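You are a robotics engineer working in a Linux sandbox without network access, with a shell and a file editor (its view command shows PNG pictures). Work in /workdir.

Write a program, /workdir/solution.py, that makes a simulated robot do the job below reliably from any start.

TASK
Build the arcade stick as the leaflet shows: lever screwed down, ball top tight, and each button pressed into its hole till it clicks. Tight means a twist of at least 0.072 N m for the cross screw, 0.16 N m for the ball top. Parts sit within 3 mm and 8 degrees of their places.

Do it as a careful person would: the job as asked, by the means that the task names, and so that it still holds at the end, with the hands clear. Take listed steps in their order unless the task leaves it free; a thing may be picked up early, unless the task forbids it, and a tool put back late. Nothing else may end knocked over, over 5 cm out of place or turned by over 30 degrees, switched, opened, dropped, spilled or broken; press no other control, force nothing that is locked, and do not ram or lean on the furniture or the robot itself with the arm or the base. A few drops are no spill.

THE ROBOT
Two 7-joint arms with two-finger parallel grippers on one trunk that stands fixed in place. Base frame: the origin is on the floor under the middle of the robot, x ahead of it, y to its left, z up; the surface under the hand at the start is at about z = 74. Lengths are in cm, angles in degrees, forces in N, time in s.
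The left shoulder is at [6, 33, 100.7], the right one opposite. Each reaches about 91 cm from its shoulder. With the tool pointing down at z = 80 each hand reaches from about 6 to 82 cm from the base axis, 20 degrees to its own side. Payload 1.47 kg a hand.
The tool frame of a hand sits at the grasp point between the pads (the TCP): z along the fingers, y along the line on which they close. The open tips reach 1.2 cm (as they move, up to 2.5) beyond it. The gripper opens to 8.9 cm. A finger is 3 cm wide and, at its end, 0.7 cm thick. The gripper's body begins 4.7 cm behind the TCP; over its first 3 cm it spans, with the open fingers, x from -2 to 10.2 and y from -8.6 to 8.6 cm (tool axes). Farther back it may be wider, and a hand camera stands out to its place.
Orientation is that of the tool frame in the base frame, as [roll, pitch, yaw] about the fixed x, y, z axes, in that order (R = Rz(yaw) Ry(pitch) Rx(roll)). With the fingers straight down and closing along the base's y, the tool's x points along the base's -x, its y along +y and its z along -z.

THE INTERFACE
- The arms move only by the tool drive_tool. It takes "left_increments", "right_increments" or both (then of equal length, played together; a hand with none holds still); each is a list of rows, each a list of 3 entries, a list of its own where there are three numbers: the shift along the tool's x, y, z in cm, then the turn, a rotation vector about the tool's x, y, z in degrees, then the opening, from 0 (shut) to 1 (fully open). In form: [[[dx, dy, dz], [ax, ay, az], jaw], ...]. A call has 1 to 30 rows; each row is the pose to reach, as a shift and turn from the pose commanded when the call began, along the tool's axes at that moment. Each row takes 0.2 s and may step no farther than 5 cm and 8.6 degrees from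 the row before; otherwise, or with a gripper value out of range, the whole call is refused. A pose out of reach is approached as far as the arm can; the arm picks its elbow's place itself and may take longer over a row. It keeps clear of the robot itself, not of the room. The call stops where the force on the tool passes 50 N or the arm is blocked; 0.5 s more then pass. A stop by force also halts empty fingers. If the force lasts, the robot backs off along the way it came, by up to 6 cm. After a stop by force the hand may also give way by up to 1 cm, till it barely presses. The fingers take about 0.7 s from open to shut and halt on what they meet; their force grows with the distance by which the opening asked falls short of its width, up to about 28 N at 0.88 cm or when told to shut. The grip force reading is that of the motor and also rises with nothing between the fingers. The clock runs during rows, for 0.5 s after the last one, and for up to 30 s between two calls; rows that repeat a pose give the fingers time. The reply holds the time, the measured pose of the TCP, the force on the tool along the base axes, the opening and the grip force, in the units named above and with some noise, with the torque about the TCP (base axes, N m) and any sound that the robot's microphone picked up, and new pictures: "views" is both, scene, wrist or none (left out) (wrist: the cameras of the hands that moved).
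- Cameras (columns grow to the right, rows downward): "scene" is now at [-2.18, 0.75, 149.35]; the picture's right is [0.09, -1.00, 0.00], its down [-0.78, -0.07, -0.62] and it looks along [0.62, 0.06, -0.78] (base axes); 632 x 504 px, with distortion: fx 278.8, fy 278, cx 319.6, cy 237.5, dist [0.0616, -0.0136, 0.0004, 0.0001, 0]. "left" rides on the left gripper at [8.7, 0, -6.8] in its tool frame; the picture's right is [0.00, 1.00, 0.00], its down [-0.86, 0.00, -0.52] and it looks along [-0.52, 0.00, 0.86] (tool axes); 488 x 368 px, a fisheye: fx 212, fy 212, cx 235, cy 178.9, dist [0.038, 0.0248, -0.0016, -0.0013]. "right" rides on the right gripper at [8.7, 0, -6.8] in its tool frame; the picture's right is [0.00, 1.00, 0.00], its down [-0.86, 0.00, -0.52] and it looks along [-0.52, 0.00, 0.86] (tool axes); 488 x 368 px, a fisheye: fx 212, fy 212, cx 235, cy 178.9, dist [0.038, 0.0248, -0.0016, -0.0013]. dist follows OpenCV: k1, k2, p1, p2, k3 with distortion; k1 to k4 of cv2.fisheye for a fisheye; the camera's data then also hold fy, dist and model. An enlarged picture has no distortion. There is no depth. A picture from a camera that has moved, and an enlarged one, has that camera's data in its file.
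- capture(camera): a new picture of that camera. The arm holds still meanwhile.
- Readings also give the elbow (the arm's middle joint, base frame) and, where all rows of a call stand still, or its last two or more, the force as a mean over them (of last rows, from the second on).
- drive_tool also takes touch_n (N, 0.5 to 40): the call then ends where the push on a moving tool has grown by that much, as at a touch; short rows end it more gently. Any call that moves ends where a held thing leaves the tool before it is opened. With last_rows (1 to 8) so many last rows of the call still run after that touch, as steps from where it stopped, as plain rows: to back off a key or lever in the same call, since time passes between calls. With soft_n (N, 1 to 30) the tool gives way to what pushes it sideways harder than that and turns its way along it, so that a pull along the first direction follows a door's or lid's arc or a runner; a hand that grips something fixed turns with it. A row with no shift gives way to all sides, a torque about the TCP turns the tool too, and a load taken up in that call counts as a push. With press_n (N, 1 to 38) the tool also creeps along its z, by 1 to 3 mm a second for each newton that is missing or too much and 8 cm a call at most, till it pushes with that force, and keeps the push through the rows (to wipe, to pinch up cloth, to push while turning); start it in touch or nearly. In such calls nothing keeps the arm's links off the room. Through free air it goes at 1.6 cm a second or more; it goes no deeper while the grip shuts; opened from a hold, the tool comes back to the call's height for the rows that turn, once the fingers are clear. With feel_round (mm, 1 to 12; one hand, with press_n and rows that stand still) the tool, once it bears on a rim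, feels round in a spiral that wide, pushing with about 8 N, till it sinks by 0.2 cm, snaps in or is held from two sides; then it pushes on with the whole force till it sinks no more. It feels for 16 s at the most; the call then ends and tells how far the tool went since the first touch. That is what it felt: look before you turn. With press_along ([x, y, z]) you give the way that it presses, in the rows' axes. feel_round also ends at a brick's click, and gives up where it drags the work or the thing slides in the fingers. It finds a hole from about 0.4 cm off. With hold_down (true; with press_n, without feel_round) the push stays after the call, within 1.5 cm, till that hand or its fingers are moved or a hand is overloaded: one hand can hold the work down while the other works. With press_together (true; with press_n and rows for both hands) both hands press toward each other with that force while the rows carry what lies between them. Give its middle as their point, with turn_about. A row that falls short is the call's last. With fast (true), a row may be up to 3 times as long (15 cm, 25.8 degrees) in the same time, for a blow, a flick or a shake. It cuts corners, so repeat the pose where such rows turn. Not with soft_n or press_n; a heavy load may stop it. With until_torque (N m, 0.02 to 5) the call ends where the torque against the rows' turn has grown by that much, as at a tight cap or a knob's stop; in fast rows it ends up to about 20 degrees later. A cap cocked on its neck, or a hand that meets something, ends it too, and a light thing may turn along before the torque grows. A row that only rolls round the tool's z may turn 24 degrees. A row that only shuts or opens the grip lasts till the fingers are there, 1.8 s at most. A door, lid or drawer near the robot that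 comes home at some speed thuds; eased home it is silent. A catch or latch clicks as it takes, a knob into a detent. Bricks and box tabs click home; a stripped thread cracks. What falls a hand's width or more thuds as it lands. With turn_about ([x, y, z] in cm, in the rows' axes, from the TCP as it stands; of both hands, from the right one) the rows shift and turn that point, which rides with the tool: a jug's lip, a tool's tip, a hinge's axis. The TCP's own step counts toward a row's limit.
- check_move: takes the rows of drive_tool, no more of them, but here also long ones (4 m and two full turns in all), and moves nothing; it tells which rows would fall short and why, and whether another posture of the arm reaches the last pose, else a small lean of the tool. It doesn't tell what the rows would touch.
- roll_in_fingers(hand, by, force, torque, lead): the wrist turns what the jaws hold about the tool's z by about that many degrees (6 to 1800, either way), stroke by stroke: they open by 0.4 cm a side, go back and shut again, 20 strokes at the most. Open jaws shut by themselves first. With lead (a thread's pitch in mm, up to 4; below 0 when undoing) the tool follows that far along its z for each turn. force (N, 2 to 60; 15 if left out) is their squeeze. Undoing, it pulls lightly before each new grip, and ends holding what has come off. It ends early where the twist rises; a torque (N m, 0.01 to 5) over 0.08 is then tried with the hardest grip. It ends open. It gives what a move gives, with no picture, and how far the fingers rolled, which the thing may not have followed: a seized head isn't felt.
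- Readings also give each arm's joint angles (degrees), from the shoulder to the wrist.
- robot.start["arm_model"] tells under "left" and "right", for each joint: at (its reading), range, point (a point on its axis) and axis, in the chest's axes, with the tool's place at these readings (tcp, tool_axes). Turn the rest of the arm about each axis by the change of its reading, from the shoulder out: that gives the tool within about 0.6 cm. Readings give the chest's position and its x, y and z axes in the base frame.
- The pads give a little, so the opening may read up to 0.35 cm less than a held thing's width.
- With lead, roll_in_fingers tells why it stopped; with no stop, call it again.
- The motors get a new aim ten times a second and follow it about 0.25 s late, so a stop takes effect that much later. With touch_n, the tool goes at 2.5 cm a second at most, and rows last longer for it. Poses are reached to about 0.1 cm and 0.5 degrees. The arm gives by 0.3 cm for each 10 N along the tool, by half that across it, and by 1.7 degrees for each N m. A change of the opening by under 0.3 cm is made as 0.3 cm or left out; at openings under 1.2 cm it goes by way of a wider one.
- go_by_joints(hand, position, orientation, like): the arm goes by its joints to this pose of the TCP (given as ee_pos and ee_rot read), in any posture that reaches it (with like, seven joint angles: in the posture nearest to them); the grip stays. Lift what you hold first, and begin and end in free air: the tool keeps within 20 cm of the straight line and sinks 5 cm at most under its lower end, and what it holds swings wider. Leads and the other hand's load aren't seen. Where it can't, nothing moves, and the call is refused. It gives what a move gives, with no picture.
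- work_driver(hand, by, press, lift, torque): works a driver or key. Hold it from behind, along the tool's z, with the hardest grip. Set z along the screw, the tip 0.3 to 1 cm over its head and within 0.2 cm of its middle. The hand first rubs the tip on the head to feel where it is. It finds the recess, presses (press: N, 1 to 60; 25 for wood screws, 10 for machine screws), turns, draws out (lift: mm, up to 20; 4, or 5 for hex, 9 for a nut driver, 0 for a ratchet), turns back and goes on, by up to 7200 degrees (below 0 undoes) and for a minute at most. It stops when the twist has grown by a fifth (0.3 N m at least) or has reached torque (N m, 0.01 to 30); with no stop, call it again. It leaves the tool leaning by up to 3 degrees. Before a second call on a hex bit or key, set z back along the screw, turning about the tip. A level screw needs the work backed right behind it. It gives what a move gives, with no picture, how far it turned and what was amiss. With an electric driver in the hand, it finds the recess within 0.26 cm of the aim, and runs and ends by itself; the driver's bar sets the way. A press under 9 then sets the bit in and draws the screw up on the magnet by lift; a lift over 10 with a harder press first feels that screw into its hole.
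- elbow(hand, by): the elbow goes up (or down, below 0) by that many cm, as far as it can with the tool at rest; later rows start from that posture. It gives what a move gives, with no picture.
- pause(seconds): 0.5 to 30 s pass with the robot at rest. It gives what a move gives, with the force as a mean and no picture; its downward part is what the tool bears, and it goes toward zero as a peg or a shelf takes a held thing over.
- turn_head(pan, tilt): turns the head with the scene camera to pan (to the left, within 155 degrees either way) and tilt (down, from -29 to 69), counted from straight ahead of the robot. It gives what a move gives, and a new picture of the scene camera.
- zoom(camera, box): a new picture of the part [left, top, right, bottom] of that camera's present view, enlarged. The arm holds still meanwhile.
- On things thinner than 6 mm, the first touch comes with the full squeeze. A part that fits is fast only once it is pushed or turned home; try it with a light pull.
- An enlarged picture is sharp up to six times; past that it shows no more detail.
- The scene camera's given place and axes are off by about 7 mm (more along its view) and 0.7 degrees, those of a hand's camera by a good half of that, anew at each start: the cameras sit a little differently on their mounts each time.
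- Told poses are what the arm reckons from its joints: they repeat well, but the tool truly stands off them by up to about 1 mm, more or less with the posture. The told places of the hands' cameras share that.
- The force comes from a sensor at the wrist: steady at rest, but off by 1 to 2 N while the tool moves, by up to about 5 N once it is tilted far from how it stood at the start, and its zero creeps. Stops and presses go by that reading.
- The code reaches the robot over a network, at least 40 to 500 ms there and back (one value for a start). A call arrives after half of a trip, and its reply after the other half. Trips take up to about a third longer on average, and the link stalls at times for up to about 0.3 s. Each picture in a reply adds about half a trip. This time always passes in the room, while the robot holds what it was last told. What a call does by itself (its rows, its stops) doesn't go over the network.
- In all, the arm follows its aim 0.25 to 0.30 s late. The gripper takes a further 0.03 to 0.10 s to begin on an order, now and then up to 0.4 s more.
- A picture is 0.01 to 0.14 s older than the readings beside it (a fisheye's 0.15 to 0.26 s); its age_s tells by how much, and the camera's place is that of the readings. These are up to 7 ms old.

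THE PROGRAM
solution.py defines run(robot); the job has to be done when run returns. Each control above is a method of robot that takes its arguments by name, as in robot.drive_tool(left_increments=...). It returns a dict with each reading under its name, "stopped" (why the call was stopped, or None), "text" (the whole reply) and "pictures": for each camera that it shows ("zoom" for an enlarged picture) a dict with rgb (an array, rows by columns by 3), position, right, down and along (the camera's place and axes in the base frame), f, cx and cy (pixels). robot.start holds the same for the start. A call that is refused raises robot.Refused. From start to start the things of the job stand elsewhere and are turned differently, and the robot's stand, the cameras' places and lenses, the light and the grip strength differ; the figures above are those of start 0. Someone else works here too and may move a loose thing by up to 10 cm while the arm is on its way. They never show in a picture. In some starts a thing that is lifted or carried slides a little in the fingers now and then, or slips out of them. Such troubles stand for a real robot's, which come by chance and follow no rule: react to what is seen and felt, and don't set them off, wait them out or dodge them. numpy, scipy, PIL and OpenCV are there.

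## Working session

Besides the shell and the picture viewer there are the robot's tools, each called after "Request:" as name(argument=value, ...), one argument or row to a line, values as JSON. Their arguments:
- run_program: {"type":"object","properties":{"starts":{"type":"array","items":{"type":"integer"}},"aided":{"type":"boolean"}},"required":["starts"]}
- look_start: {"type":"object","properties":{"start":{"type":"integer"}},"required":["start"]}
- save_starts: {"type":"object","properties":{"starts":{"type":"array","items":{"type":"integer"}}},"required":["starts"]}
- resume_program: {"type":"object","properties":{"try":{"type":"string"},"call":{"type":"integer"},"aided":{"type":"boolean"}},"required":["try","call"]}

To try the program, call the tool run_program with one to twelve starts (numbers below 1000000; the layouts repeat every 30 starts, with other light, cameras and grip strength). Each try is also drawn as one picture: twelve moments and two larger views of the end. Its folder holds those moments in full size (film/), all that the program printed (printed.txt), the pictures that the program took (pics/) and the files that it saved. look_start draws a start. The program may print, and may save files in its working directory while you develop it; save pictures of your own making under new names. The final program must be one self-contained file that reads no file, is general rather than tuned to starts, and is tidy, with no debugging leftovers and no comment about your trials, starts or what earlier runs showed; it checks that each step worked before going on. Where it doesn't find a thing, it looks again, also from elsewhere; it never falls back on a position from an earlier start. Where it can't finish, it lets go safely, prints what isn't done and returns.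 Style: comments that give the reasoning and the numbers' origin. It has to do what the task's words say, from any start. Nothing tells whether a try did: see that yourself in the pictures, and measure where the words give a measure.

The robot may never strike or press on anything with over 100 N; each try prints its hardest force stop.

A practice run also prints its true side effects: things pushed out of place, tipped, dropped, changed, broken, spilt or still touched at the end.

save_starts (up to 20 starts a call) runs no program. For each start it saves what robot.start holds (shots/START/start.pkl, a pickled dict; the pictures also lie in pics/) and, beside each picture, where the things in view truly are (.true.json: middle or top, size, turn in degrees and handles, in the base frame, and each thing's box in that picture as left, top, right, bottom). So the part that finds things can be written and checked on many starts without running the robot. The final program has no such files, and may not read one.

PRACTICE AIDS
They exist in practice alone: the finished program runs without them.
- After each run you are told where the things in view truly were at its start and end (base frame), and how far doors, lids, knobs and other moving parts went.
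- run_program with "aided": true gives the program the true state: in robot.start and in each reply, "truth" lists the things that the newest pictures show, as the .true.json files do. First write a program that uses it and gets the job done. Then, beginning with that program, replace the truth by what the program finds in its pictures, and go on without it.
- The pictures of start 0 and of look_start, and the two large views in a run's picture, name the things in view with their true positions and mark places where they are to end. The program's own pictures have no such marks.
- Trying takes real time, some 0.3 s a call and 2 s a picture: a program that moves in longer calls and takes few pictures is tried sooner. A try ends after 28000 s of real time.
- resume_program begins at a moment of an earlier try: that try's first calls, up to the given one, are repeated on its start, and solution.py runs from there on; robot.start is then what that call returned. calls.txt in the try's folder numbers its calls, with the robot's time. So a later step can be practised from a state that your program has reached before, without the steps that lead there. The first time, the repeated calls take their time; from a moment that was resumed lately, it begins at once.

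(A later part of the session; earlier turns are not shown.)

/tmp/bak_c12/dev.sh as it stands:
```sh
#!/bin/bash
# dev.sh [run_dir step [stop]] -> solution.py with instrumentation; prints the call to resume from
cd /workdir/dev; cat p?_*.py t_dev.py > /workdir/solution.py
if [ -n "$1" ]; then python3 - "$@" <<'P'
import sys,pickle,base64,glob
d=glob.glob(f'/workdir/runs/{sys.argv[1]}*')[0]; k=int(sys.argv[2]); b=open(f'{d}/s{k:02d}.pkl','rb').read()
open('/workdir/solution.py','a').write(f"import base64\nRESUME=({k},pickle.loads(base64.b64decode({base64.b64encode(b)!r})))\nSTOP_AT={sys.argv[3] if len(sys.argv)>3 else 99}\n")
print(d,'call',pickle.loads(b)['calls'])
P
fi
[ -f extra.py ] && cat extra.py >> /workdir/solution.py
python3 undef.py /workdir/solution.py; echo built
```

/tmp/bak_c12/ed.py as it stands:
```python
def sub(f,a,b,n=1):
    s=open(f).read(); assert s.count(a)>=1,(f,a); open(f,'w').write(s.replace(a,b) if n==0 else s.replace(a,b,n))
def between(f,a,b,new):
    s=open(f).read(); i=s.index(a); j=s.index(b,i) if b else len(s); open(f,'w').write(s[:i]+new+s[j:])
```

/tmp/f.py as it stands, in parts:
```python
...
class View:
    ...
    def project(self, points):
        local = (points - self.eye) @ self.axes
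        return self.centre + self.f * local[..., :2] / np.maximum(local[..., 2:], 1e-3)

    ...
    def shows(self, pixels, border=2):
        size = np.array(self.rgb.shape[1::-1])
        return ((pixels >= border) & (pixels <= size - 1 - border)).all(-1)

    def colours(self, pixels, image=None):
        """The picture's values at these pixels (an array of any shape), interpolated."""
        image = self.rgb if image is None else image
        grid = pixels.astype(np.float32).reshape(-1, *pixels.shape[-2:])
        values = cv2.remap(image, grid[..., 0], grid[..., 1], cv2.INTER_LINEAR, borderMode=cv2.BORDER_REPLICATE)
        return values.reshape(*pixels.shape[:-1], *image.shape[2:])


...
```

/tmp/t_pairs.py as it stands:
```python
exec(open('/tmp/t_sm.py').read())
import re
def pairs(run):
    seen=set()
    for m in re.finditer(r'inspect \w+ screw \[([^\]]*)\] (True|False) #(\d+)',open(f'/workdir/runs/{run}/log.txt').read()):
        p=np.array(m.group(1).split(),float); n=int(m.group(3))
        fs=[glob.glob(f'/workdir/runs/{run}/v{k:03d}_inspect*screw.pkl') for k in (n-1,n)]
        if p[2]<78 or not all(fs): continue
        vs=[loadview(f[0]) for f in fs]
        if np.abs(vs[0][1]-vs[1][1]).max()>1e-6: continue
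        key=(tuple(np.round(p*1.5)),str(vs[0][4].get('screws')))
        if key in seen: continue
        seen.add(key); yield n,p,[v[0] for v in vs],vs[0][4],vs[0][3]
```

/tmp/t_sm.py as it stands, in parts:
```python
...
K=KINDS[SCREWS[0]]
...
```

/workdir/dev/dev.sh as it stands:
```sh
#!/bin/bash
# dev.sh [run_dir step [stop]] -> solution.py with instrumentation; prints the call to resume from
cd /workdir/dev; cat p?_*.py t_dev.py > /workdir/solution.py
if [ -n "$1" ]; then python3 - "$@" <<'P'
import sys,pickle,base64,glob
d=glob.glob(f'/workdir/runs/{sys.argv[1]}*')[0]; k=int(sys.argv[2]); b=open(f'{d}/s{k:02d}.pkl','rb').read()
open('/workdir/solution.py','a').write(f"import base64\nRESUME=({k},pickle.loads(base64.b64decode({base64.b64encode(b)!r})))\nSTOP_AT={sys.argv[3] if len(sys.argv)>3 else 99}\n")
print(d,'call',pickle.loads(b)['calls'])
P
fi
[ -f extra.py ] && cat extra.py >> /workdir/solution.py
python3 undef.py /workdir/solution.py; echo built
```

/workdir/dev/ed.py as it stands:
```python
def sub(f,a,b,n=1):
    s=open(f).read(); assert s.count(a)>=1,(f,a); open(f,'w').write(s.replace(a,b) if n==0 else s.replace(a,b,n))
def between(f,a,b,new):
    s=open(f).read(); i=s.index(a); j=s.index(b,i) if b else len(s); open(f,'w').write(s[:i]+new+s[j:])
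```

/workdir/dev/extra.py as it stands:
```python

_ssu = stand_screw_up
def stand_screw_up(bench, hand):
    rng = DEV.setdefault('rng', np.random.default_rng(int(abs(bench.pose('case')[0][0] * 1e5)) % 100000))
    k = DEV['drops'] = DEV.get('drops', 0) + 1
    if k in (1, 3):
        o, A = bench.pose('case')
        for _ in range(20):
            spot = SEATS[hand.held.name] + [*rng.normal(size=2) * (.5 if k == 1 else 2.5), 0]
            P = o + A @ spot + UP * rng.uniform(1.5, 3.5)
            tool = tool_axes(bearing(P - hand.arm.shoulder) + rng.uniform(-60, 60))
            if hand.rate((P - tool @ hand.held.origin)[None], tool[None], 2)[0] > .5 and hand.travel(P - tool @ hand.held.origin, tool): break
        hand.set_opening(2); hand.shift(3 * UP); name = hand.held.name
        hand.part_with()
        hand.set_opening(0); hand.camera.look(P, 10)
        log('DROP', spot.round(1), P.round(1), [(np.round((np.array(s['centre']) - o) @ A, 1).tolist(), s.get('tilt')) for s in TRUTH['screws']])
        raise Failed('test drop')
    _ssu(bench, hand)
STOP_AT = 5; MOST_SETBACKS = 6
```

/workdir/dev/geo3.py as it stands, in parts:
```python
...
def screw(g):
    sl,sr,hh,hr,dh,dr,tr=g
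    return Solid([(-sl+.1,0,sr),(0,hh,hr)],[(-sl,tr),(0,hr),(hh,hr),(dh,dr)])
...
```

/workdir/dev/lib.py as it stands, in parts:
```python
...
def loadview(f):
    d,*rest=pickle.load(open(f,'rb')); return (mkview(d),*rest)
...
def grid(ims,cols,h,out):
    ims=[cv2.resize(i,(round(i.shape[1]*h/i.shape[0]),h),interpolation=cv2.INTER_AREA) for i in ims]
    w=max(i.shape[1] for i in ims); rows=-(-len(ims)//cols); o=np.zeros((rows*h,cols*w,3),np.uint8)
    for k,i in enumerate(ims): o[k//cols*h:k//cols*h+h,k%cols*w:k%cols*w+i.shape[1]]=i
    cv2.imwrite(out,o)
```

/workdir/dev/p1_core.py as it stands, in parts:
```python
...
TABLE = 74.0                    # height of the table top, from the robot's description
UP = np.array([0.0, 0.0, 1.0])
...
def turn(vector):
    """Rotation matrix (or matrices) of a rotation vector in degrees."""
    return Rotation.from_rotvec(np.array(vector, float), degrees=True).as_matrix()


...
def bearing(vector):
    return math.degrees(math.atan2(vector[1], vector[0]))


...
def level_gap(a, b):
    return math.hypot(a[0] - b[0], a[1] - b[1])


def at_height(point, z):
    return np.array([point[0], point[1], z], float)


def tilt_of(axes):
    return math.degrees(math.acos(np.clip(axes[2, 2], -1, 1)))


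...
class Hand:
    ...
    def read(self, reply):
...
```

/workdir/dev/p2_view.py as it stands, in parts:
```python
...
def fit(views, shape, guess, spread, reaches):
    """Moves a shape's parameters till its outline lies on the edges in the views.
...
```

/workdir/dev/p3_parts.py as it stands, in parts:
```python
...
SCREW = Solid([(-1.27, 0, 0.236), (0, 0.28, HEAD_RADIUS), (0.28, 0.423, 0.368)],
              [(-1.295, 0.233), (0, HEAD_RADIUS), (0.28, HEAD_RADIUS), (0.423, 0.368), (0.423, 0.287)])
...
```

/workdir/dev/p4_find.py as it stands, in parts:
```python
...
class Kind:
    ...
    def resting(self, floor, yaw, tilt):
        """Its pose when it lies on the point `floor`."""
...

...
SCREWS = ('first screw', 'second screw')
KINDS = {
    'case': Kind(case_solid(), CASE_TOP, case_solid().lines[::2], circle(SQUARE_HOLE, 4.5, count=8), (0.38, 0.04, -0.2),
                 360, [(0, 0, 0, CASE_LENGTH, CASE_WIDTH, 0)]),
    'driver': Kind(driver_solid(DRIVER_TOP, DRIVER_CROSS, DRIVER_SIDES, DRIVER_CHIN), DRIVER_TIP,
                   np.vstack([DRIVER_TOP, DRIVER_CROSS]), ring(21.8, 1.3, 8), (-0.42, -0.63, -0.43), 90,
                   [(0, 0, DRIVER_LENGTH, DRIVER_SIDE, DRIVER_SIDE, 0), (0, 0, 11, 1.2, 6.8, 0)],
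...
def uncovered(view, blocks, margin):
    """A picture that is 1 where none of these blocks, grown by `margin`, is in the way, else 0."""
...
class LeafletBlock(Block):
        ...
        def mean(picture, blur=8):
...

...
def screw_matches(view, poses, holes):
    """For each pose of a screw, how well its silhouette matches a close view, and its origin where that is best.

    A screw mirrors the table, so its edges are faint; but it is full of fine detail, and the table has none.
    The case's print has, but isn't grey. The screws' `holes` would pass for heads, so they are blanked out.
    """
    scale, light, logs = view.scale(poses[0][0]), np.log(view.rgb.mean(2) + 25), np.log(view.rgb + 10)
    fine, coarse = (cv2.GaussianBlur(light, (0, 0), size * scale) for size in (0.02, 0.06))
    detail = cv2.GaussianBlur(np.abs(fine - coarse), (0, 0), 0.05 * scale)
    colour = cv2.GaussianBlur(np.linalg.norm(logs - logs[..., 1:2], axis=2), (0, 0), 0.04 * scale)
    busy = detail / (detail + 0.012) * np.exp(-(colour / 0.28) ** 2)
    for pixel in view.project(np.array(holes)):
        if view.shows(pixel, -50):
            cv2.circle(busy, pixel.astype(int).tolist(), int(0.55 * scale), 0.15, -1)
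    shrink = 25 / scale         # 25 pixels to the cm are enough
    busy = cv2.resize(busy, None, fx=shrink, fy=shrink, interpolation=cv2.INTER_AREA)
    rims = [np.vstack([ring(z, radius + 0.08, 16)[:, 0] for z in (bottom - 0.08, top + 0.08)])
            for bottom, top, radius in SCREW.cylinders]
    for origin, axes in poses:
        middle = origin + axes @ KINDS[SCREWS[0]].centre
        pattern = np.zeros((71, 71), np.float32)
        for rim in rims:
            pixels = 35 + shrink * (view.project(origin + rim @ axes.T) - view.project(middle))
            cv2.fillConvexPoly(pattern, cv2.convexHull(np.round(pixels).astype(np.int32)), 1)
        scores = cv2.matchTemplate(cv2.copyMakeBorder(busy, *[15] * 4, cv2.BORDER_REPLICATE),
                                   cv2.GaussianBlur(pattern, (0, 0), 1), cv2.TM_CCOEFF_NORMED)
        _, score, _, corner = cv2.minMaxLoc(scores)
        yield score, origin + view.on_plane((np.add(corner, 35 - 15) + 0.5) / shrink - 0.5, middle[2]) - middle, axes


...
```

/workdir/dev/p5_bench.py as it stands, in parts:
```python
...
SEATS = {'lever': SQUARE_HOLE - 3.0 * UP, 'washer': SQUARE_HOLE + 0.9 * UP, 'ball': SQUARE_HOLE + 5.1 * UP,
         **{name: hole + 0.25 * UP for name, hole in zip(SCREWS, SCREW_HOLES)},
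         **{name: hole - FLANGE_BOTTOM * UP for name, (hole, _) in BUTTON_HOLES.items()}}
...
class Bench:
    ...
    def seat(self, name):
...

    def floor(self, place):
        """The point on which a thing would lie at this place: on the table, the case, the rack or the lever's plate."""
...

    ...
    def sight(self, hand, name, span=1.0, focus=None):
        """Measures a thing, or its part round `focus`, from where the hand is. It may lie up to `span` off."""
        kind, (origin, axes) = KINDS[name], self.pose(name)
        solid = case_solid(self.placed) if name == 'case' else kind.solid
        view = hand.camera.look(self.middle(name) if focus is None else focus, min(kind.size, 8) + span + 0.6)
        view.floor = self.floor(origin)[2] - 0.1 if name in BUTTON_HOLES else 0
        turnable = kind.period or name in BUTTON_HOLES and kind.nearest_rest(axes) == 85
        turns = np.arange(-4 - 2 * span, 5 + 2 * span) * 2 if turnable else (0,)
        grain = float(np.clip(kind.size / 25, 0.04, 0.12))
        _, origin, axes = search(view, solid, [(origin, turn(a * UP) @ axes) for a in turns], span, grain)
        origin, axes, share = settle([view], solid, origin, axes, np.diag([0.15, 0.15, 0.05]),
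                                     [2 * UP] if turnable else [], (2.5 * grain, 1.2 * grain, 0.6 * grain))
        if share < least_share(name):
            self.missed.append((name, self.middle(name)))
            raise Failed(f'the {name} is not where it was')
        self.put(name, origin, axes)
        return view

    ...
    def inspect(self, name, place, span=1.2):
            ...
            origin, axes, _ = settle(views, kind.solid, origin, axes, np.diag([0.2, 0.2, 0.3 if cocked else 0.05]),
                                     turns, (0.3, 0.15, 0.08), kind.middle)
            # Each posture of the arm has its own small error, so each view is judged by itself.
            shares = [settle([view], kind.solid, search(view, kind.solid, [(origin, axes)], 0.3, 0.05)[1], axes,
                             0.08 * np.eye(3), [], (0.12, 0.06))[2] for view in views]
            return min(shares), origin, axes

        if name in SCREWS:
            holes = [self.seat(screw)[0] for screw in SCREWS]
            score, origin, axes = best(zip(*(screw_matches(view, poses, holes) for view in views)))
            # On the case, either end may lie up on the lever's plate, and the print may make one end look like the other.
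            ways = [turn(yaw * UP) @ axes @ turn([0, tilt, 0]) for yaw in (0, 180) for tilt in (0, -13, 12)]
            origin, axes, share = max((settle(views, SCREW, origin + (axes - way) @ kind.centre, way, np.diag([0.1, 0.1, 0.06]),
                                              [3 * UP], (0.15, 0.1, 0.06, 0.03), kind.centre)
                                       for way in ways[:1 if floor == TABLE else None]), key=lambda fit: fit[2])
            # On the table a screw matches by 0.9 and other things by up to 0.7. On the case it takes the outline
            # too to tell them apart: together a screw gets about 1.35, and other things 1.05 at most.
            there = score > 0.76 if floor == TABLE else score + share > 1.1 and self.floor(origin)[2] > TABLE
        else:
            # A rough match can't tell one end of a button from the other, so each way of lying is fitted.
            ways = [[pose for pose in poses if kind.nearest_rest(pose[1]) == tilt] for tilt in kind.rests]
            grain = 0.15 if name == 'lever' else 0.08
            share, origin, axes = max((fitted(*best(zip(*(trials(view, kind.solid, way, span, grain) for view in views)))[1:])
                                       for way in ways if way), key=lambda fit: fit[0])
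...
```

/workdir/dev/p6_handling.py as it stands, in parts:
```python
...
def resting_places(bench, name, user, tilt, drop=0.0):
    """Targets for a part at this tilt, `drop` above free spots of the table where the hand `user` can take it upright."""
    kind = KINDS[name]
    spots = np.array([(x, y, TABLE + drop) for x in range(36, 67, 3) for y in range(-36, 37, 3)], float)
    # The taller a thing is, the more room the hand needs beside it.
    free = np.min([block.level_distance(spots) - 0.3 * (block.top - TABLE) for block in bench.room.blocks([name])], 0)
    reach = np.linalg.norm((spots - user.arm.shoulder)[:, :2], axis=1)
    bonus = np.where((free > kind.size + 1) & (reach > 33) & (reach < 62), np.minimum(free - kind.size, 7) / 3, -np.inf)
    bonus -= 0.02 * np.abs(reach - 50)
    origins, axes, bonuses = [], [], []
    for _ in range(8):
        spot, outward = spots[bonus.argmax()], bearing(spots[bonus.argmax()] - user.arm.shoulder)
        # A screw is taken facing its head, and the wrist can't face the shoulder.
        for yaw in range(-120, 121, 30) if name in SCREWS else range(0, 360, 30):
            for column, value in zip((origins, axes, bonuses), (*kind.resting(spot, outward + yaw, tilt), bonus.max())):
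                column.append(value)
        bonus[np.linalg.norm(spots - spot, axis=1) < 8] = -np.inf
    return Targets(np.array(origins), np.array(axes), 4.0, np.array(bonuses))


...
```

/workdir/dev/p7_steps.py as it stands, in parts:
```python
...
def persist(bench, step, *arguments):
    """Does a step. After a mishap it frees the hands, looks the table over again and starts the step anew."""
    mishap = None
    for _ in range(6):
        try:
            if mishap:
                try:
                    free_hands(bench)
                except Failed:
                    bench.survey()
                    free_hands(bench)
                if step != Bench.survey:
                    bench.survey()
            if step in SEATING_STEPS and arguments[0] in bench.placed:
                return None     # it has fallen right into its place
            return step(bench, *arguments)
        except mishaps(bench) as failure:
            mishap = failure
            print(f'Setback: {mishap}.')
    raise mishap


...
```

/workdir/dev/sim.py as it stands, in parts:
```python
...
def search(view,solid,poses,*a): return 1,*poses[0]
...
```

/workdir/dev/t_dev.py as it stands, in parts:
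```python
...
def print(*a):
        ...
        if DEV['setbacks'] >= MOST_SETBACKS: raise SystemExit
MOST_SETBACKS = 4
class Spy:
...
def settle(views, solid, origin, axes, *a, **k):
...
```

```bash
cd /workdir/runs; for s in 314; do echo "=== $s"; grep -v "None #\|False #\|inspect \(red\|ball\)\|on case \|sight . driver\|sight . case" 061_start$s/log.txt | awk '/DROP/{n++} n>=2' | cut -c1-190 | head -40; done;  for s in 315; do echo "=== $s"; grep -v "None #\|False #\|inspect \(red\|ball\)\|on case \|sight . driver\|sight . case" 061_start$s/log.txt | awk '/DROP/{n++} n>=1' | cut -c1-190 | head -50; done
```

```text
=== 314
[574 864s] DROP [-8.4 -7.5  0.2] [55.9 26.2 82.5] [([-10.5, -4.7, 0.3], 80), ([-8.0, 3.4, 0.3], 0)]
[574 864s] Setback: test drop.
[766 1153s]  inspect second screw [58.61 28.02 79.2 ] True #64 q 0.39 err [ 0.08 -0.    0.14] tilt 80.0/80
[766 1153s]  survey []
[770 1159s]  sight l second screw #65 q 0.73 err [ 0.04 -0.03  0.15] tilt 80.0/80
[772 1162s]   lower touch off [-0.01  0.01  0.64] F [-0.1 -0.1  0.1]
[773 1164s]  grip second screw l lean 0 reach 53 w 0.88 at [59.14 28.47 82.09]
[777 1175s]   lower touch off [ 0.03 -0.05  0.64] F [-0.1 -0.4 -0.3]
[779 1178s]  set down [36.57 -8.91 80.94]
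[789 1196s]  inspect second screw [36.08 -8.99 74.37] True #67 q 0.50 err [ 0.1  -0.13  0.09] tilt 80.0/80
[796 1209s]  sight l second screw #68 q 0.76 err [ 0.17 -0.11  0.08] tilt 80.0/80
[798 1213s]   lower touch off [-0.   -0.02  0.41] F [ 0.2  0.  -0.5]
[799 1215s]  grip second screw l lean 0 reach 51 w 0.88 at [34.51 -9.23 76.61]
[802 1222s] !! drive_tool stopped in row 21 (left hand): the held thing left the tool; the commanded pose is now the measured one thud
[803 1224s] Setback: the second screw has slipped out of the fingers.
[918 1381s]  inspect second screw [48.3  20.39 74.35] True #73 q 0.56 err [ 0.1  -0.05  0.08] tilt 80.0/80
[918 1381s]  survey []
[923 1391s]  sight l second screw #74 q 0.68 err [ 0.08 -0.17  0.08] tilt 80.0/80
[925 1396s]   lower touch off [0.03 0.06 0.42] F [-0.1 -0.3 -0.1]
[926 1397s]  grip second screw l lean 0 reach 43 w 0.88 at [47.52 21.63 76.6 ]
[927 1399s] !! drive_tool stopped in row 7 (left hand): the held thing left the tool; the commanded pose is now the measured one None
[928 1400s] Setback: the second screw has slipped out of the fingers.
[1044 1566s]  inspect second screw [47.5  19.43 74.35] True #79 q 0.54 err [ 0.05 -0.06  0.13] tilt 80.0/80
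[1044 1566s]  survey []
[1048 1569s]  sight l second screw #80 q 0.76 err [ 0.09 -0.06  0.13] tilt 80.0/80
[1050 1573s]   lower touch off [ 0.07 -0.05  0.34] F [ 0.   0.2 -0.2]
[1051 1575s]  grip second screw l lean 0 reach 43 w 0.92 at [46.49 18.21 76.57]
[1058 1584s] !! drive_tool stopped in row 1 (left hand): the held thing left the tool; the commanded pose is now the measured one None
[1059 1585s] Setback: the second screw has slipped out of the fingers.
[1059 1585s] END real 1461
=== 315
[308 524s] DROP [-7.9  3.2  0.2] [48.5 -7.3 81. ] [([-1.2, 18.1, -4.9], 80), ([-8.5, 3.4, 0.6], 82)]
[308 524s] Setback: test drop.
[424 670s]  seat first screw False h 0.24 #29 q 0.38 err [ 0.02  0.56 -0.55] tilt 0.0/82
[451 712s]  inspect first screw [36.22  2.72 74.35] True #33 q 0.52 err [-0.01  0.    0.01] tilt 80.0/80
[548 873s]  survey ['second screw MISSING']
[554 884s]  sight l first screw #56 q 0.67 err [-0.02  0.09  0.03] tilt 80.0/80
[556 888s]   lower touch off [-0.05  0.07  0.41] F [ 0.6 -0.1  0.9]
[557 889s]  grip first screw l lean 0 reach 44 w 0.87 at [36.22  1.46 76.54]
[572 908s]  held first screw #58 q 0.78 hold [-0.97  0.07  2.07] z [ 0.23 -0.02 -0.97] err [0.02 0.07 0.03] tilt 13.2/14
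[580 916s]  held first screw #59 q 0.72 hold [-0.95  0.08  2.05] z [ 0.21 -0.02 -0.98] err [-0.04  0.03  0.04] tilt 12.3/13
[584 921s]  held first screw #60 q 0.77 hold [-0.99 -0.    2.05] z [ 0.21 -0.03 -0.98] err [0.03 0.   0.11] tilt 0.7/1
[593 927s]   lower touch off [ 0.   -0.04  1.63] F [ 0.5 -0.4  0.7]
[598 930s]  held first screw #62 q 0.84 hold [-0.98  0.02  2.02] z [ 0.22 -0.03 -0.98] err [0.03 0.07 0.03] tilt 0.7/1
[607 936s]   lower touch off [ 0.08 -0.05  1.57] F [ 0.8 -0.4  0. ]
[612 939s]  held first screw #64 q 0.82 hold [-0.97  0.    1.98] z [ 0.31 -0.   -0.95] err [-0.02  0.08  0.1 ] tilt 5.9/6
[621 945s]   lower touch off [ 0.12 -0.07  1.56] F [ 0.6 -0.4  0.4]
[626 948s]  held first screw #66 q 0.75 hold [-0.96  0.01  1.95] z [ 0.4   0.01 -0.92] err [-0.06 -0.    0.11] tilt 4.9/3
[635 955s]   lower touch off [ 0.02 -0.03  1.59] F [ 0.2 -0.6  0.7]
[640 958s]  held first screw #68 q 0.88 hold [-0.95  0.    1.96] z [ 0.38  0.02 -0.92] err [-0.01 -0.    0.03] tilt 1.1/2
[649 964s]   lower touch off [ 0.06 -0.09  1.57] F [0.5 0.1 0.7]
[654 967s]  held first screw #70 q 0.73 hold [-0.95  0.    1.94] z [ 0.48  0.02 -0.88] err [-0.1   0.04  0.12] tilt 6.3/5
[663 974s]   lower touch off [-0.02  0.06  1.58] F [ 0.4 -0.3  1.4]
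[668 981s]  held first screw #72 q 0.71 hold [-0.93  0.08  2.02] z [ 0.47  0.03 -0.88] err [0.05 0.12 0.04] tilt 0.6/1
[677 987s]   lower touch off [ 0.04 -0.05  1.46] F [ 0.6 -0.2  0.3]
[682 994s]  held first screw #74 q 0.49 hold [-0.73  0.07  1.69] z [ 0.49  0.02 -0.87] err [ 0.05 -0.05  0.28] tilt 0.8/3
[686 997s]  held first screw #75 q 0.45 hold [-0.72  0.07  1.71] z [ 0.6   0.03 -0.8 ] err [ 0.03 -0.05  0.32] tilt 8.4/3
[690 1002s]  held first screw #76 q 0.29 hold [-0.76  0.05  1.72] z [ 0.6   0.03 -0.8 ] err [0.03 0.11 0.27] tilt 8.2/3
[701 1011s]   lower touch off [ 0.22 -0.16  1.82] F [ 0.3 -0.5  0.3]
[702 1012s] Setback: the first screw cannot be carried to its place.
[706 1020s]   lower touch off [-0.01 -0.01  0.97] F [ 0.7 -0.4  0.4]
[708 1023s]  set down [37.12  4.92 81.24]
[824 1177s]  seat first screw False h 0.07 #82 q 0.38 err [ 0.04  0.64 -0.72] tilt 0.0/88
[851 1220s]  inspect first screw [36.69  5.54 74.35] True #86 q 0.52 err [-0.04  0.03  0.13] tilt 80.0/80
[955 1395s]  survey ['second screw MISSING']
[962 1406s]  sight l first screw #109 q 0.71 err [-0.05 -0.03  0.13] tilt 80.0/80
[964 1411s]   lower touch off [-0.02  0.02  0.31] F [0.3 0.  0.4]
[965 1413s]  grip first screw l lean 0 reach 43 w 0.87 at [37.69  4.38 76.54]
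[973 1422s] DROP [-5.3  5.3  0.2] [47.2 -4.3 82.5] [([-6.5, 6.9, 0.3], 80), ([-8.7, 3.2, 0.6], 88)]
[973 1422s] Setback: test drop.
[1088 1580s]  seat first screw False h 0.01 #114 q 0.30 err [ 0.03  0.64 -0.78] tilt 0.0/88
[1144 1668s]  inspect first screw [45.63 -4.92 79.23] True #126 q 0.40 err [-0.03  0.03  0.16] tilt 80.0/80
[1237 1827s]  survey ['second screw MISSING']
[1241 1833s]  sight r first screw #147 q 0.65 err [-0.06  0.05  0.13] tilt 80.0/80
[1243 1837s]   lower touch off [-0.09  0.02  0.35] F [ 0.  -0.7  0.3]
[1244 1838s]  grip first screw r lean 15 reach 49 w 0.87 at [46.32 -4.99 82.01]
[1248 1848s]   lower touch off [-0.06  0.06  0.34] F [-0.2 -0.9  0.6]
[1250 1851s]  set down [36.52  6.8  80.83]
[1260 1868s]  inspect first screw [35.95  5.94 74.37] True #149 q 0.46 err [-0.09  0.02  0.01] tilt 80.0/80
[1267 1882s]  sight r first screw #150 q 0.73 err [-0.12 -0.08  0.04] tilt 80.0/80
[1269 1886s]   lower touch off [-0.04  0.01  0.41] F [ 0.  -0.6  0.5]
```

```bash
cd /workdir/dev; grep "inspect first screw \[[0-9. -]*79.45" ../runs/061_start31[56]/log.txt | cut -c1-140; cat <<'E' | ./r.sh
ims=[]
for s,ns in ((316,[19,20,21]),(315,[29,30,31,82,83,84])):
    for n in ns:
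        for f in glob.glob(f'/workdir/runs/061_start{s}/v{n:03d}*.pkl'):
            im=bgr(loadview(f)[0]); cv2.putText(im,f'{s} {os.path.basename(f)[1:12]}',(5,30),0,1,(0,0,255),2); ims.append(im)
grid(ims,5,330,'/tmp/a.jpg')
E
```

```text
../runs/061_start315/log.txt:[440 692s]  inspect first screw [48.34 -7.53 79.45] False #31 q 0.41 
../runs/061_start315/log.txt:[840 1199s]  inspect first screw [48.34 -7.52 79.45] False #84 q 0.34 
../runs/061_start315/log.txt:[1104 1602s]  inspect first screw [48.33 -7.51 79.45] False #116 q 0.41 
../runs/061_start315/log.txt:[1613 2223s]  inspect first screw [48.34 -7.52 79.45] True #186 q 0.42 err [-0.01  0.03  0.03] tilt 80.0/80
../runs/061_start316/log.txt:[322 469s]  inspect first screw [63.42  6.66 79.45] False #21 q 0.26 
../runs/061_start316/log.txt:[887 1202s]  inspect first screw [63.45  6.9  79.45] False #84 q 0.40 
../runs/061_start316/log.txt:[1174 1660s]  inspect first screw [63.43  6.65 79.45] False #119 q 0.35 
../runs/061_start316/log.txt:[1645 2276s]  inspect first screw [63.43  6.65 79.45] True #181 q 0.44 err [-0.07 -0.07  0.15] tilt 80.0/80
```

View /tmp/a.jpg

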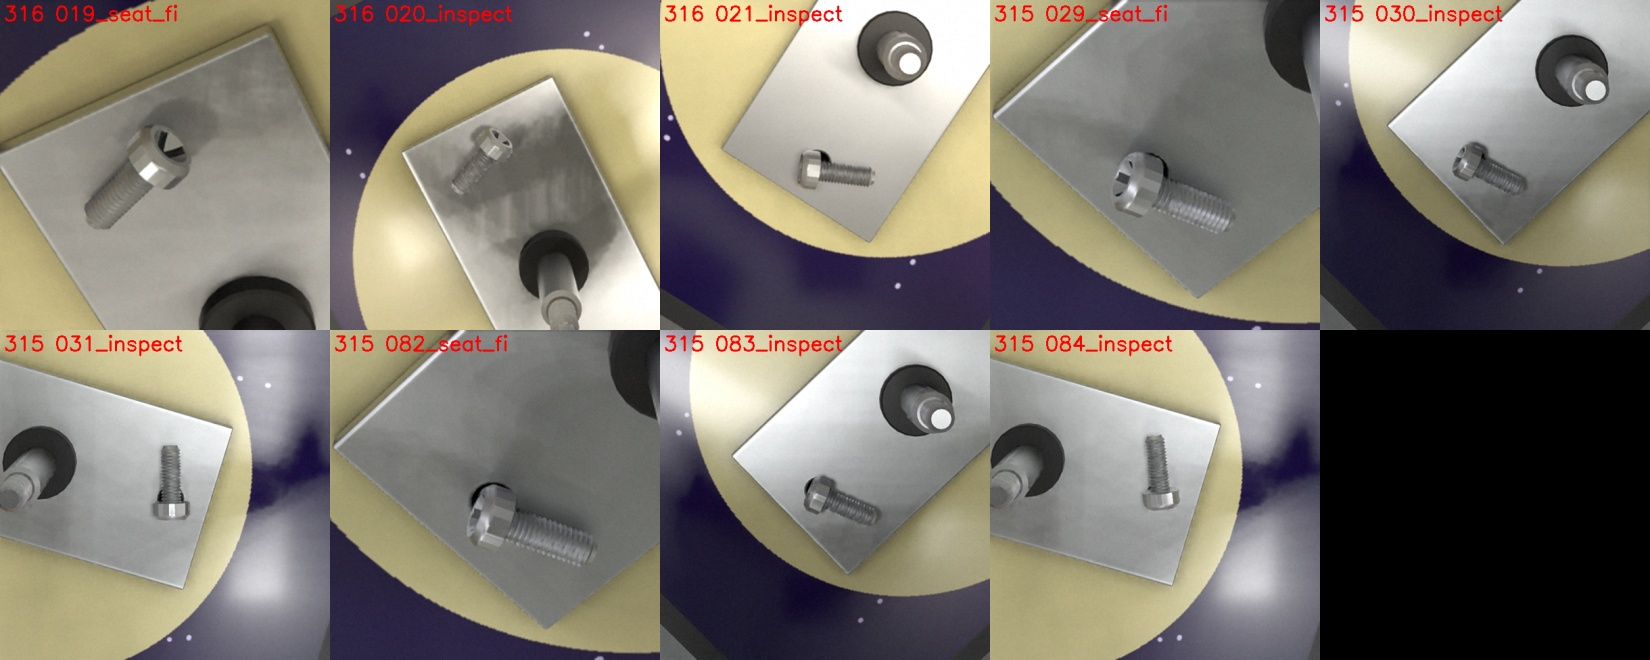

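```bash
cd /workdir/dev && python3 - <<'E'
from ed import *
sub('p4_find.py','''    The case's print has, but isn't grey. The screws' `holes` would pass for heads, so they are blanked out.
''','''    The case's print has, but isn't grey. `holes` gives each screw's hole, and whether that screw is in it.
''')
sub('p4_find.py','''    for pixel in view.project(np.array(holes)):
        if view.shows(pixel, -50):
            cv2.circle''','''    for place, filled in holes:       # a black hole would pass for a head, as would the screw in it
        pixel = view.project(place)
        if view.shows(pixel, -50) and (filled or view.colours(pixel[None]).mean() < 0.3 * np.median(view.rgb)):
            cv2.circle''')
sub('p5_bench.py','''holes = [self.seat(screw)[0] for screw in SCREWS]''','''holes = [(self.seat(screw)[0], screw in self.placed) for screw in SCREWS]''')
sub('p7_steps.py','''    for _ in range(6):
        try:
            if mishap:''','''    for _ in range(8):
        try:
            if mishap:''')
E
cat <<'E' | ./r.sh
exec(open('/tmp/t_pairs.py').read())
R={True:[],False:[]}
for run in ['060_start321','060_start303','060_start310']+[f'061_start{s}' for s in range(311,317)]:
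  for n,p,views,T,o0 in pairs(run):
    if o0[2]<78: continue
    cs=T['arcade stick case']; Ac=turn(cs['yaw']*UP); oc=np.array(cs['centre'])-Ac@[.15,0,-2.6]
    holes=[(oc+Ac@SEATS[k],any(x['tilt']<10 and level_gap(np.array(x['centre']),oc+Ac@SEATS[k])<.5 for x in T['screws'])) for k in SCREWS]
    fl=at_height(p,79.45 if abs(p[2]-79.45)<.01 else 79.2)
    poses=[K.resting(fl,yaw,tilt) for tilt in K.rests for yaw in (range(0,360,6) if tilt%180 else (0,))]
    opt=max(zip(*(screw_matches(v,poses,holes) for v in views)),key=lambda m:np.mean([x[0] for x in m])-.15*min(level_gap(m[0][1],m[-1][1]),1))
    sc,o,A=max(opt,key=lambda m:m[0])
    ways=[turned@turn([0,a,0]) for turned in (A,turn(180*UP)@A) for a in (0,-13,12)]
    fits=[settle(views,SCREW,o+(A-w)@K.centre,w,np.diag([.1,.1,.06]),[3*UP],(.15,.1,.06,.03),K.centre) for w in ways]
    o2,A2,q=max(fits,key=lambda f:f[2]); c=o2+A2@K.centre
    x=min(T['screws'],key=lambda x:level_gap(c,np.array(x['centre'])),default=None)
    hit=x is not None and level_gap(c,np.array(x['centre']))<.4
    inview=any(y['tilt']>10 and y['centre'][2]>78 and all(v.shows(v.project(np.array(y['centre'])),40) for v in views) for y in T['screws'])
    R[hit].append(round(sc+q,2))
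    if hit and (sc+q<1.2 or abs(tilt_of(A2)-x['tilt'])>8) or not hit and (sc+q>1.0 or inview): print(run,n,hit,inview,'sc %.2f q %.2f sum %.2f'%(sc,q,sc+q),'tilt',round(tilt_of(A2)),x and x['tilt'],((c-oc)@Ac).round(1))
print(sorted(R[True])); print(sorted(R[False]))
E
```

```text
060_start321 88 True True sc 0.71 q 0.58 sum 1.29 tilt 92 80 [-12.2  -6.2   0.4]
060_start321 308 False False sc 0.57 q 0.43 sum 1.00 tilt 80 0 [-9.3  4.2  0.4]
060_start321 314 False False sc 0.65 q 0.37 sum 1.02 tilt 92 80 [-6.7 -4.   0.6]
060_start303 130 False False sc 0.61 q 0.40 sum 1.02 tilt 80 0 [-6.6 -4.   0.6]
060_start303 140 True True sc 0.69 q 0.49 sum 1.18 tilt 67 67 [-8.3 -4.2  0.7]
060_start310 51 True True sc 0.70 q 0.46 sum 1.16 tilt 92 80 [-0.  -6.4  0.4]
061_start312 49 True True sc 0.67 q 0.48 sum 1.15 tilt 67 72 [-3.  -8.8  0.4]
061_start313 43 True True sc 0.71 q 0.62 sum 1.33 tilt 92 80 [-8.7 -6.8  0.6]
061_start315 47 True True sc 0.80 q 0.44 sum 1.24 tilt 92 82 [-8.2  3.5  0.4]
061_start315 51 True True sc 0.81 q 0.53 sum 1.34 tilt 67 82 [-8.3  3.5  0.5]
061_start315 102 True True sc 0.71 q 0.48 sum 1.19 tilt 92 88 [-8.5  3.3  0.5]
061_start315 106 True True sc 0.79 q 0.57 sum 1.36 tilt 67 88 [-8.4  3.3  0.3]
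061_start315 116 True True sc 0.80 q 0.63 sum 1.43 tilt 67 88 [-8.5  3.3  0.7]
[1.15, 1.16, 1.18, 1.19, 1.24, 1.26, 1.26, 1.27, 1.29, 1.33, 1.34, 1.34, 1.35, 1.35, 1.36, 1.36, 1.36, 1.39, 1.41, 1.41, 1.41, 1.41, 1.42, 1.42, 1.43, 1.46, 1.47, 1.48, 1.48, 1.54, 1.55, 1.57, 1.57, 1.57, 1.58, 1.62]
[0.53, 0.63, 0.63, 0.67, 0.67, 0.68, 0.69, 0.7, 0.71, 0.72, 0.72, 0.73, 0.74, 0.75, 0.75, 0.8, 0.89, 0.89, 0.9, 0.92, 0.93, 0.95, 0.96, 1.0, 1.02, 1.02]
```

```bash
cd /workdir/dev && python3 - <<'E'
from ed import *
between('p5_bench.py','''            # On the case, either end may lie up''','''            # On the table a screw matches by 0.9''','''            ways = [axes] if floor == TABLE else [axes, turn(180 * UP) @ axes]      # the print may make one end look like the other
            origin, axes, share = max((settle(views, SCREW, origin + (axes - way) @ kind.centre, way, np.diag([0.1, 0.1, 0.06]),
                                              [3 * UP], (0.15, 0.1, 0.06, 0.03), kind.centre) for way in ways),
                                      key=lambda fit: fit[2])
''')
sub('p5_bench.py','''        _, origin, axes = search(view, solid, [(origin, turn(a * UP) @ axes) for a in turns], span, grain)
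''','''        # Either end of a screw on the case may lie up on the lever's plate.
        tilts = (0, -12, 12) if name in SCREWS and self.floor(origin)[2] > TABLE and abs(tilt_of(axes) - 80) < 1 else (0,)
        poses = [(origin, turn(a * UP) @ axes @ turn([0, tilt, 0])) for a in turns for tilt in tilts]
        _, origin, axes = search(view, solid, poses, span, grain)
''')
E
cat <<'E' | ./r.sh
K=KINDS[SCREWS[0]]
for f in sorted(glob.glob('/workdir/runs/06[01]_*/v*sight*screw.pkl')):
    v,o,A,o0,T=loadview(f)
    if o[2]<78 or not T['screws']: continue
    c=o+A@K.centre; x=min(T['screws'],key=lambda x:level_gap(c,np.array(x['centre'])))
    if x['tilt']<50 or x['tilt']>100: continue
    ok=level_gap(c,np.array(x['centre']))<.4
    yaw=bearing(A[:,2]); o1,A1=K.resting(at_height(np.array(x['centre']),79.2 if x['centre'][2]<79.6 else 79.45),yaw,80)
    out=[]
    for tilts in ((0,),(0,-12,12)):
        _,o2,A2=search(v,SCREW,[(o1,turn(a*UP)@A1@turn([0,t,0])) for a in np.arange(-6,7)*2 for t in tilts],1.0,.04)
        o2,A2,q=settle([v],SCREW,o2,A2,np.diag([.15,.15,.05]),[2*UP],(.1,.048,.024))
        out.append('q %.2f tilt %d err %s'%(q,round(tilt_of(A2)),(o2+A2@K.centre-x['centre']).round(2)))
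    print(f[14:31],ok,x['tilt'],' | '.join(out))
E
```

```text
060_start302/v166 True 80 q 0.84 tilt 80 err [ 0.06 -0.05  0.11] | q 0.84 tilt 80 err [ 0.06 -0.05  0.11]
060_start302/v256 True 80 q 0.67 tilt 80 err [-0.13 -0.04  0.03] | q 0.67 tilt 80 err [-0.13 -0.04  0.03]
060_start302/v405 True 80 q 0.80 tilt 80 err [-0.04  0.05  0.11] | q 0.80 tilt 80 err [-0.04  0.05  0.11]
060_start303/v115 True 80 q 0.72 tilt 80 err [-0.05 -0.08  0.08] | q 0.72 tilt 80 err [-0.05 -0.08  0.08]
060_start303/v121 True 80 q 0.83 tilt 80 err [-0.01 -0.07  0.09] | q 0.83 tilt 80 err [-0.01 -0.07  0.09]
060_start303/v141 True 67 q 0.38 tilt 80 err [-0.27 -0.12  0.11] | q 0.34 tilt 92 err [ 0.02 -0.7   0.21]
060_start303/v149 False 67 q 0.27 tilt 80 err [ 0.95 -0.89  0.13] | q 0.90 tilt 68 err [ 0.02 -0.02  0.07]
060_start303/v157 False 67 q 0.27 tilt 80 err [ 0.96 -0.91  0.13] | q 0.89 tilt 68 err [ 0.02 -0.03  0.07]
060_start303/v165 False 67 q 0.29 tilt 80 err [ 0.96 -0.89  0.13] | q 0.88 tilt 68 err [ 0.02 -0.    0.07]
060_start310/v062 True 80 q 0.88 tilt 80 err [ 0.05 -0.07  0.1 ] | q 0.88 tilt 80 err [ 0.05 -0.07  0.1 ]
060_start310/v098 True 80 q 0.69 tilt 80 err [ 0.01 -0.05  0.1 ] | q 0.69 tilt 80 err [ 0.01 -0.05  0.1 ]
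060_start321/v223 True 80 q 0.74 tilt 80 err [0.05 0.05 0.08] | q 0.74 tilt 80 err [0.05 0.05 0.08]
060_start321/v440 True 80 q 0.79 tilt 80 err [0.06 0.04 0.08] | q 0.79 tilt 80 err [0.06 0.04 0.08]
061_start311/v028 True 80 q 0.81 tilt 80 err [ 0.06 -0.01  0.09] | q 0.81 tilt 80 err [ 0.06 -0.01  0.09]
061_start311/v038 True 92 q 0.52 tilt 80 err [-0.07  0.18  0.15] | q 0.76 tilt 92 err [-0.03  0.08  0.2 ]
061_start311/v048 True 80 q 0.72 tilt 80 err [-0.02 -0.08  0.07] | q 0.72 tilt 80 err [-0.02 -0.08  0.07]
061_start311/v074 True 80 q 0.62 tilt 80 err [ 0.1  -0.11  0.08] | q 0.62 tilt 80 err [ 0.1  -0.11  0.08]
061_start312/v027 True 80 q 0.76 tilt 80 err [-0.05  0.01  0.06] | q 0.76 tilt 80 err [-0.05  0.01  0.06]
061_start312/v050 True 72 q 0.70 tilt 80 err [-0.01  0.01  0.09] | q 0.68 tilt 68 err [ 0.05 -0.   -0.  ]
061_start313/v027 True 80 q 0.76 tilt 80 err [0.06 0.1  0.04] | q 0.76 tilt 80 err [0.06 0.1  0.04]
061_start313/v044 True 80 q 0.75 tilt 80 err [ 0.07 -0.02  0.08] | q 0.75 tilt 80 err [ 0.07 -0.02  0.08]
061_start314/v022 True 80 q 0.66 tilt 80 err [-0.13  0.12  0.03] | q 0.66 tilt 80 err [-0.13  0.12  0.03]
061_start314/v065 True 80 q 0.71 tilt 80 err [-0.06 -0.1   0.1 ] | q 0.71 tilt 80 err [-0.06 -0.1   0.1 ]
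061_start315/v147 True 80 q 0.69 tilt 80 err [-0.01  0.04  0.07] | q 0.69 tilt 80 err [-0.01  0.04  0.07]
061_start315/v189 True 80 q 0.75 tilt 80 err [-0.02  0.13  0.04] | q 0.75 tilt 80 err [-0.02  0.13  0.04]
061_start316/v077 False 82 q 0.20 tilt 80 err [-0.09 -0.91  0.03] | q 0.37 tilt 68 err [ 0.02 -0.86 -0.06]
061_start316/v184 True 80 q 0.77 tilt 80 err [-0.06 -0.08  0.06] | q 0.77 tilt 80 err [-0.06 -0.08  0.06]
```

```bash
cd /workdir/dev && rm extra.py && sed -i 's/^MOST_SETBACKS = 4/MOST_SETBACKS = 10/' t_dev.py && ./dev.sh && mkdir -p /tmp/bak_c14 && cp p?_*.py /tmp/bak_c14/
df -h /workdir | tail -1
```

```text
built
/dev/vda        252G   17G   66G  20% /
```

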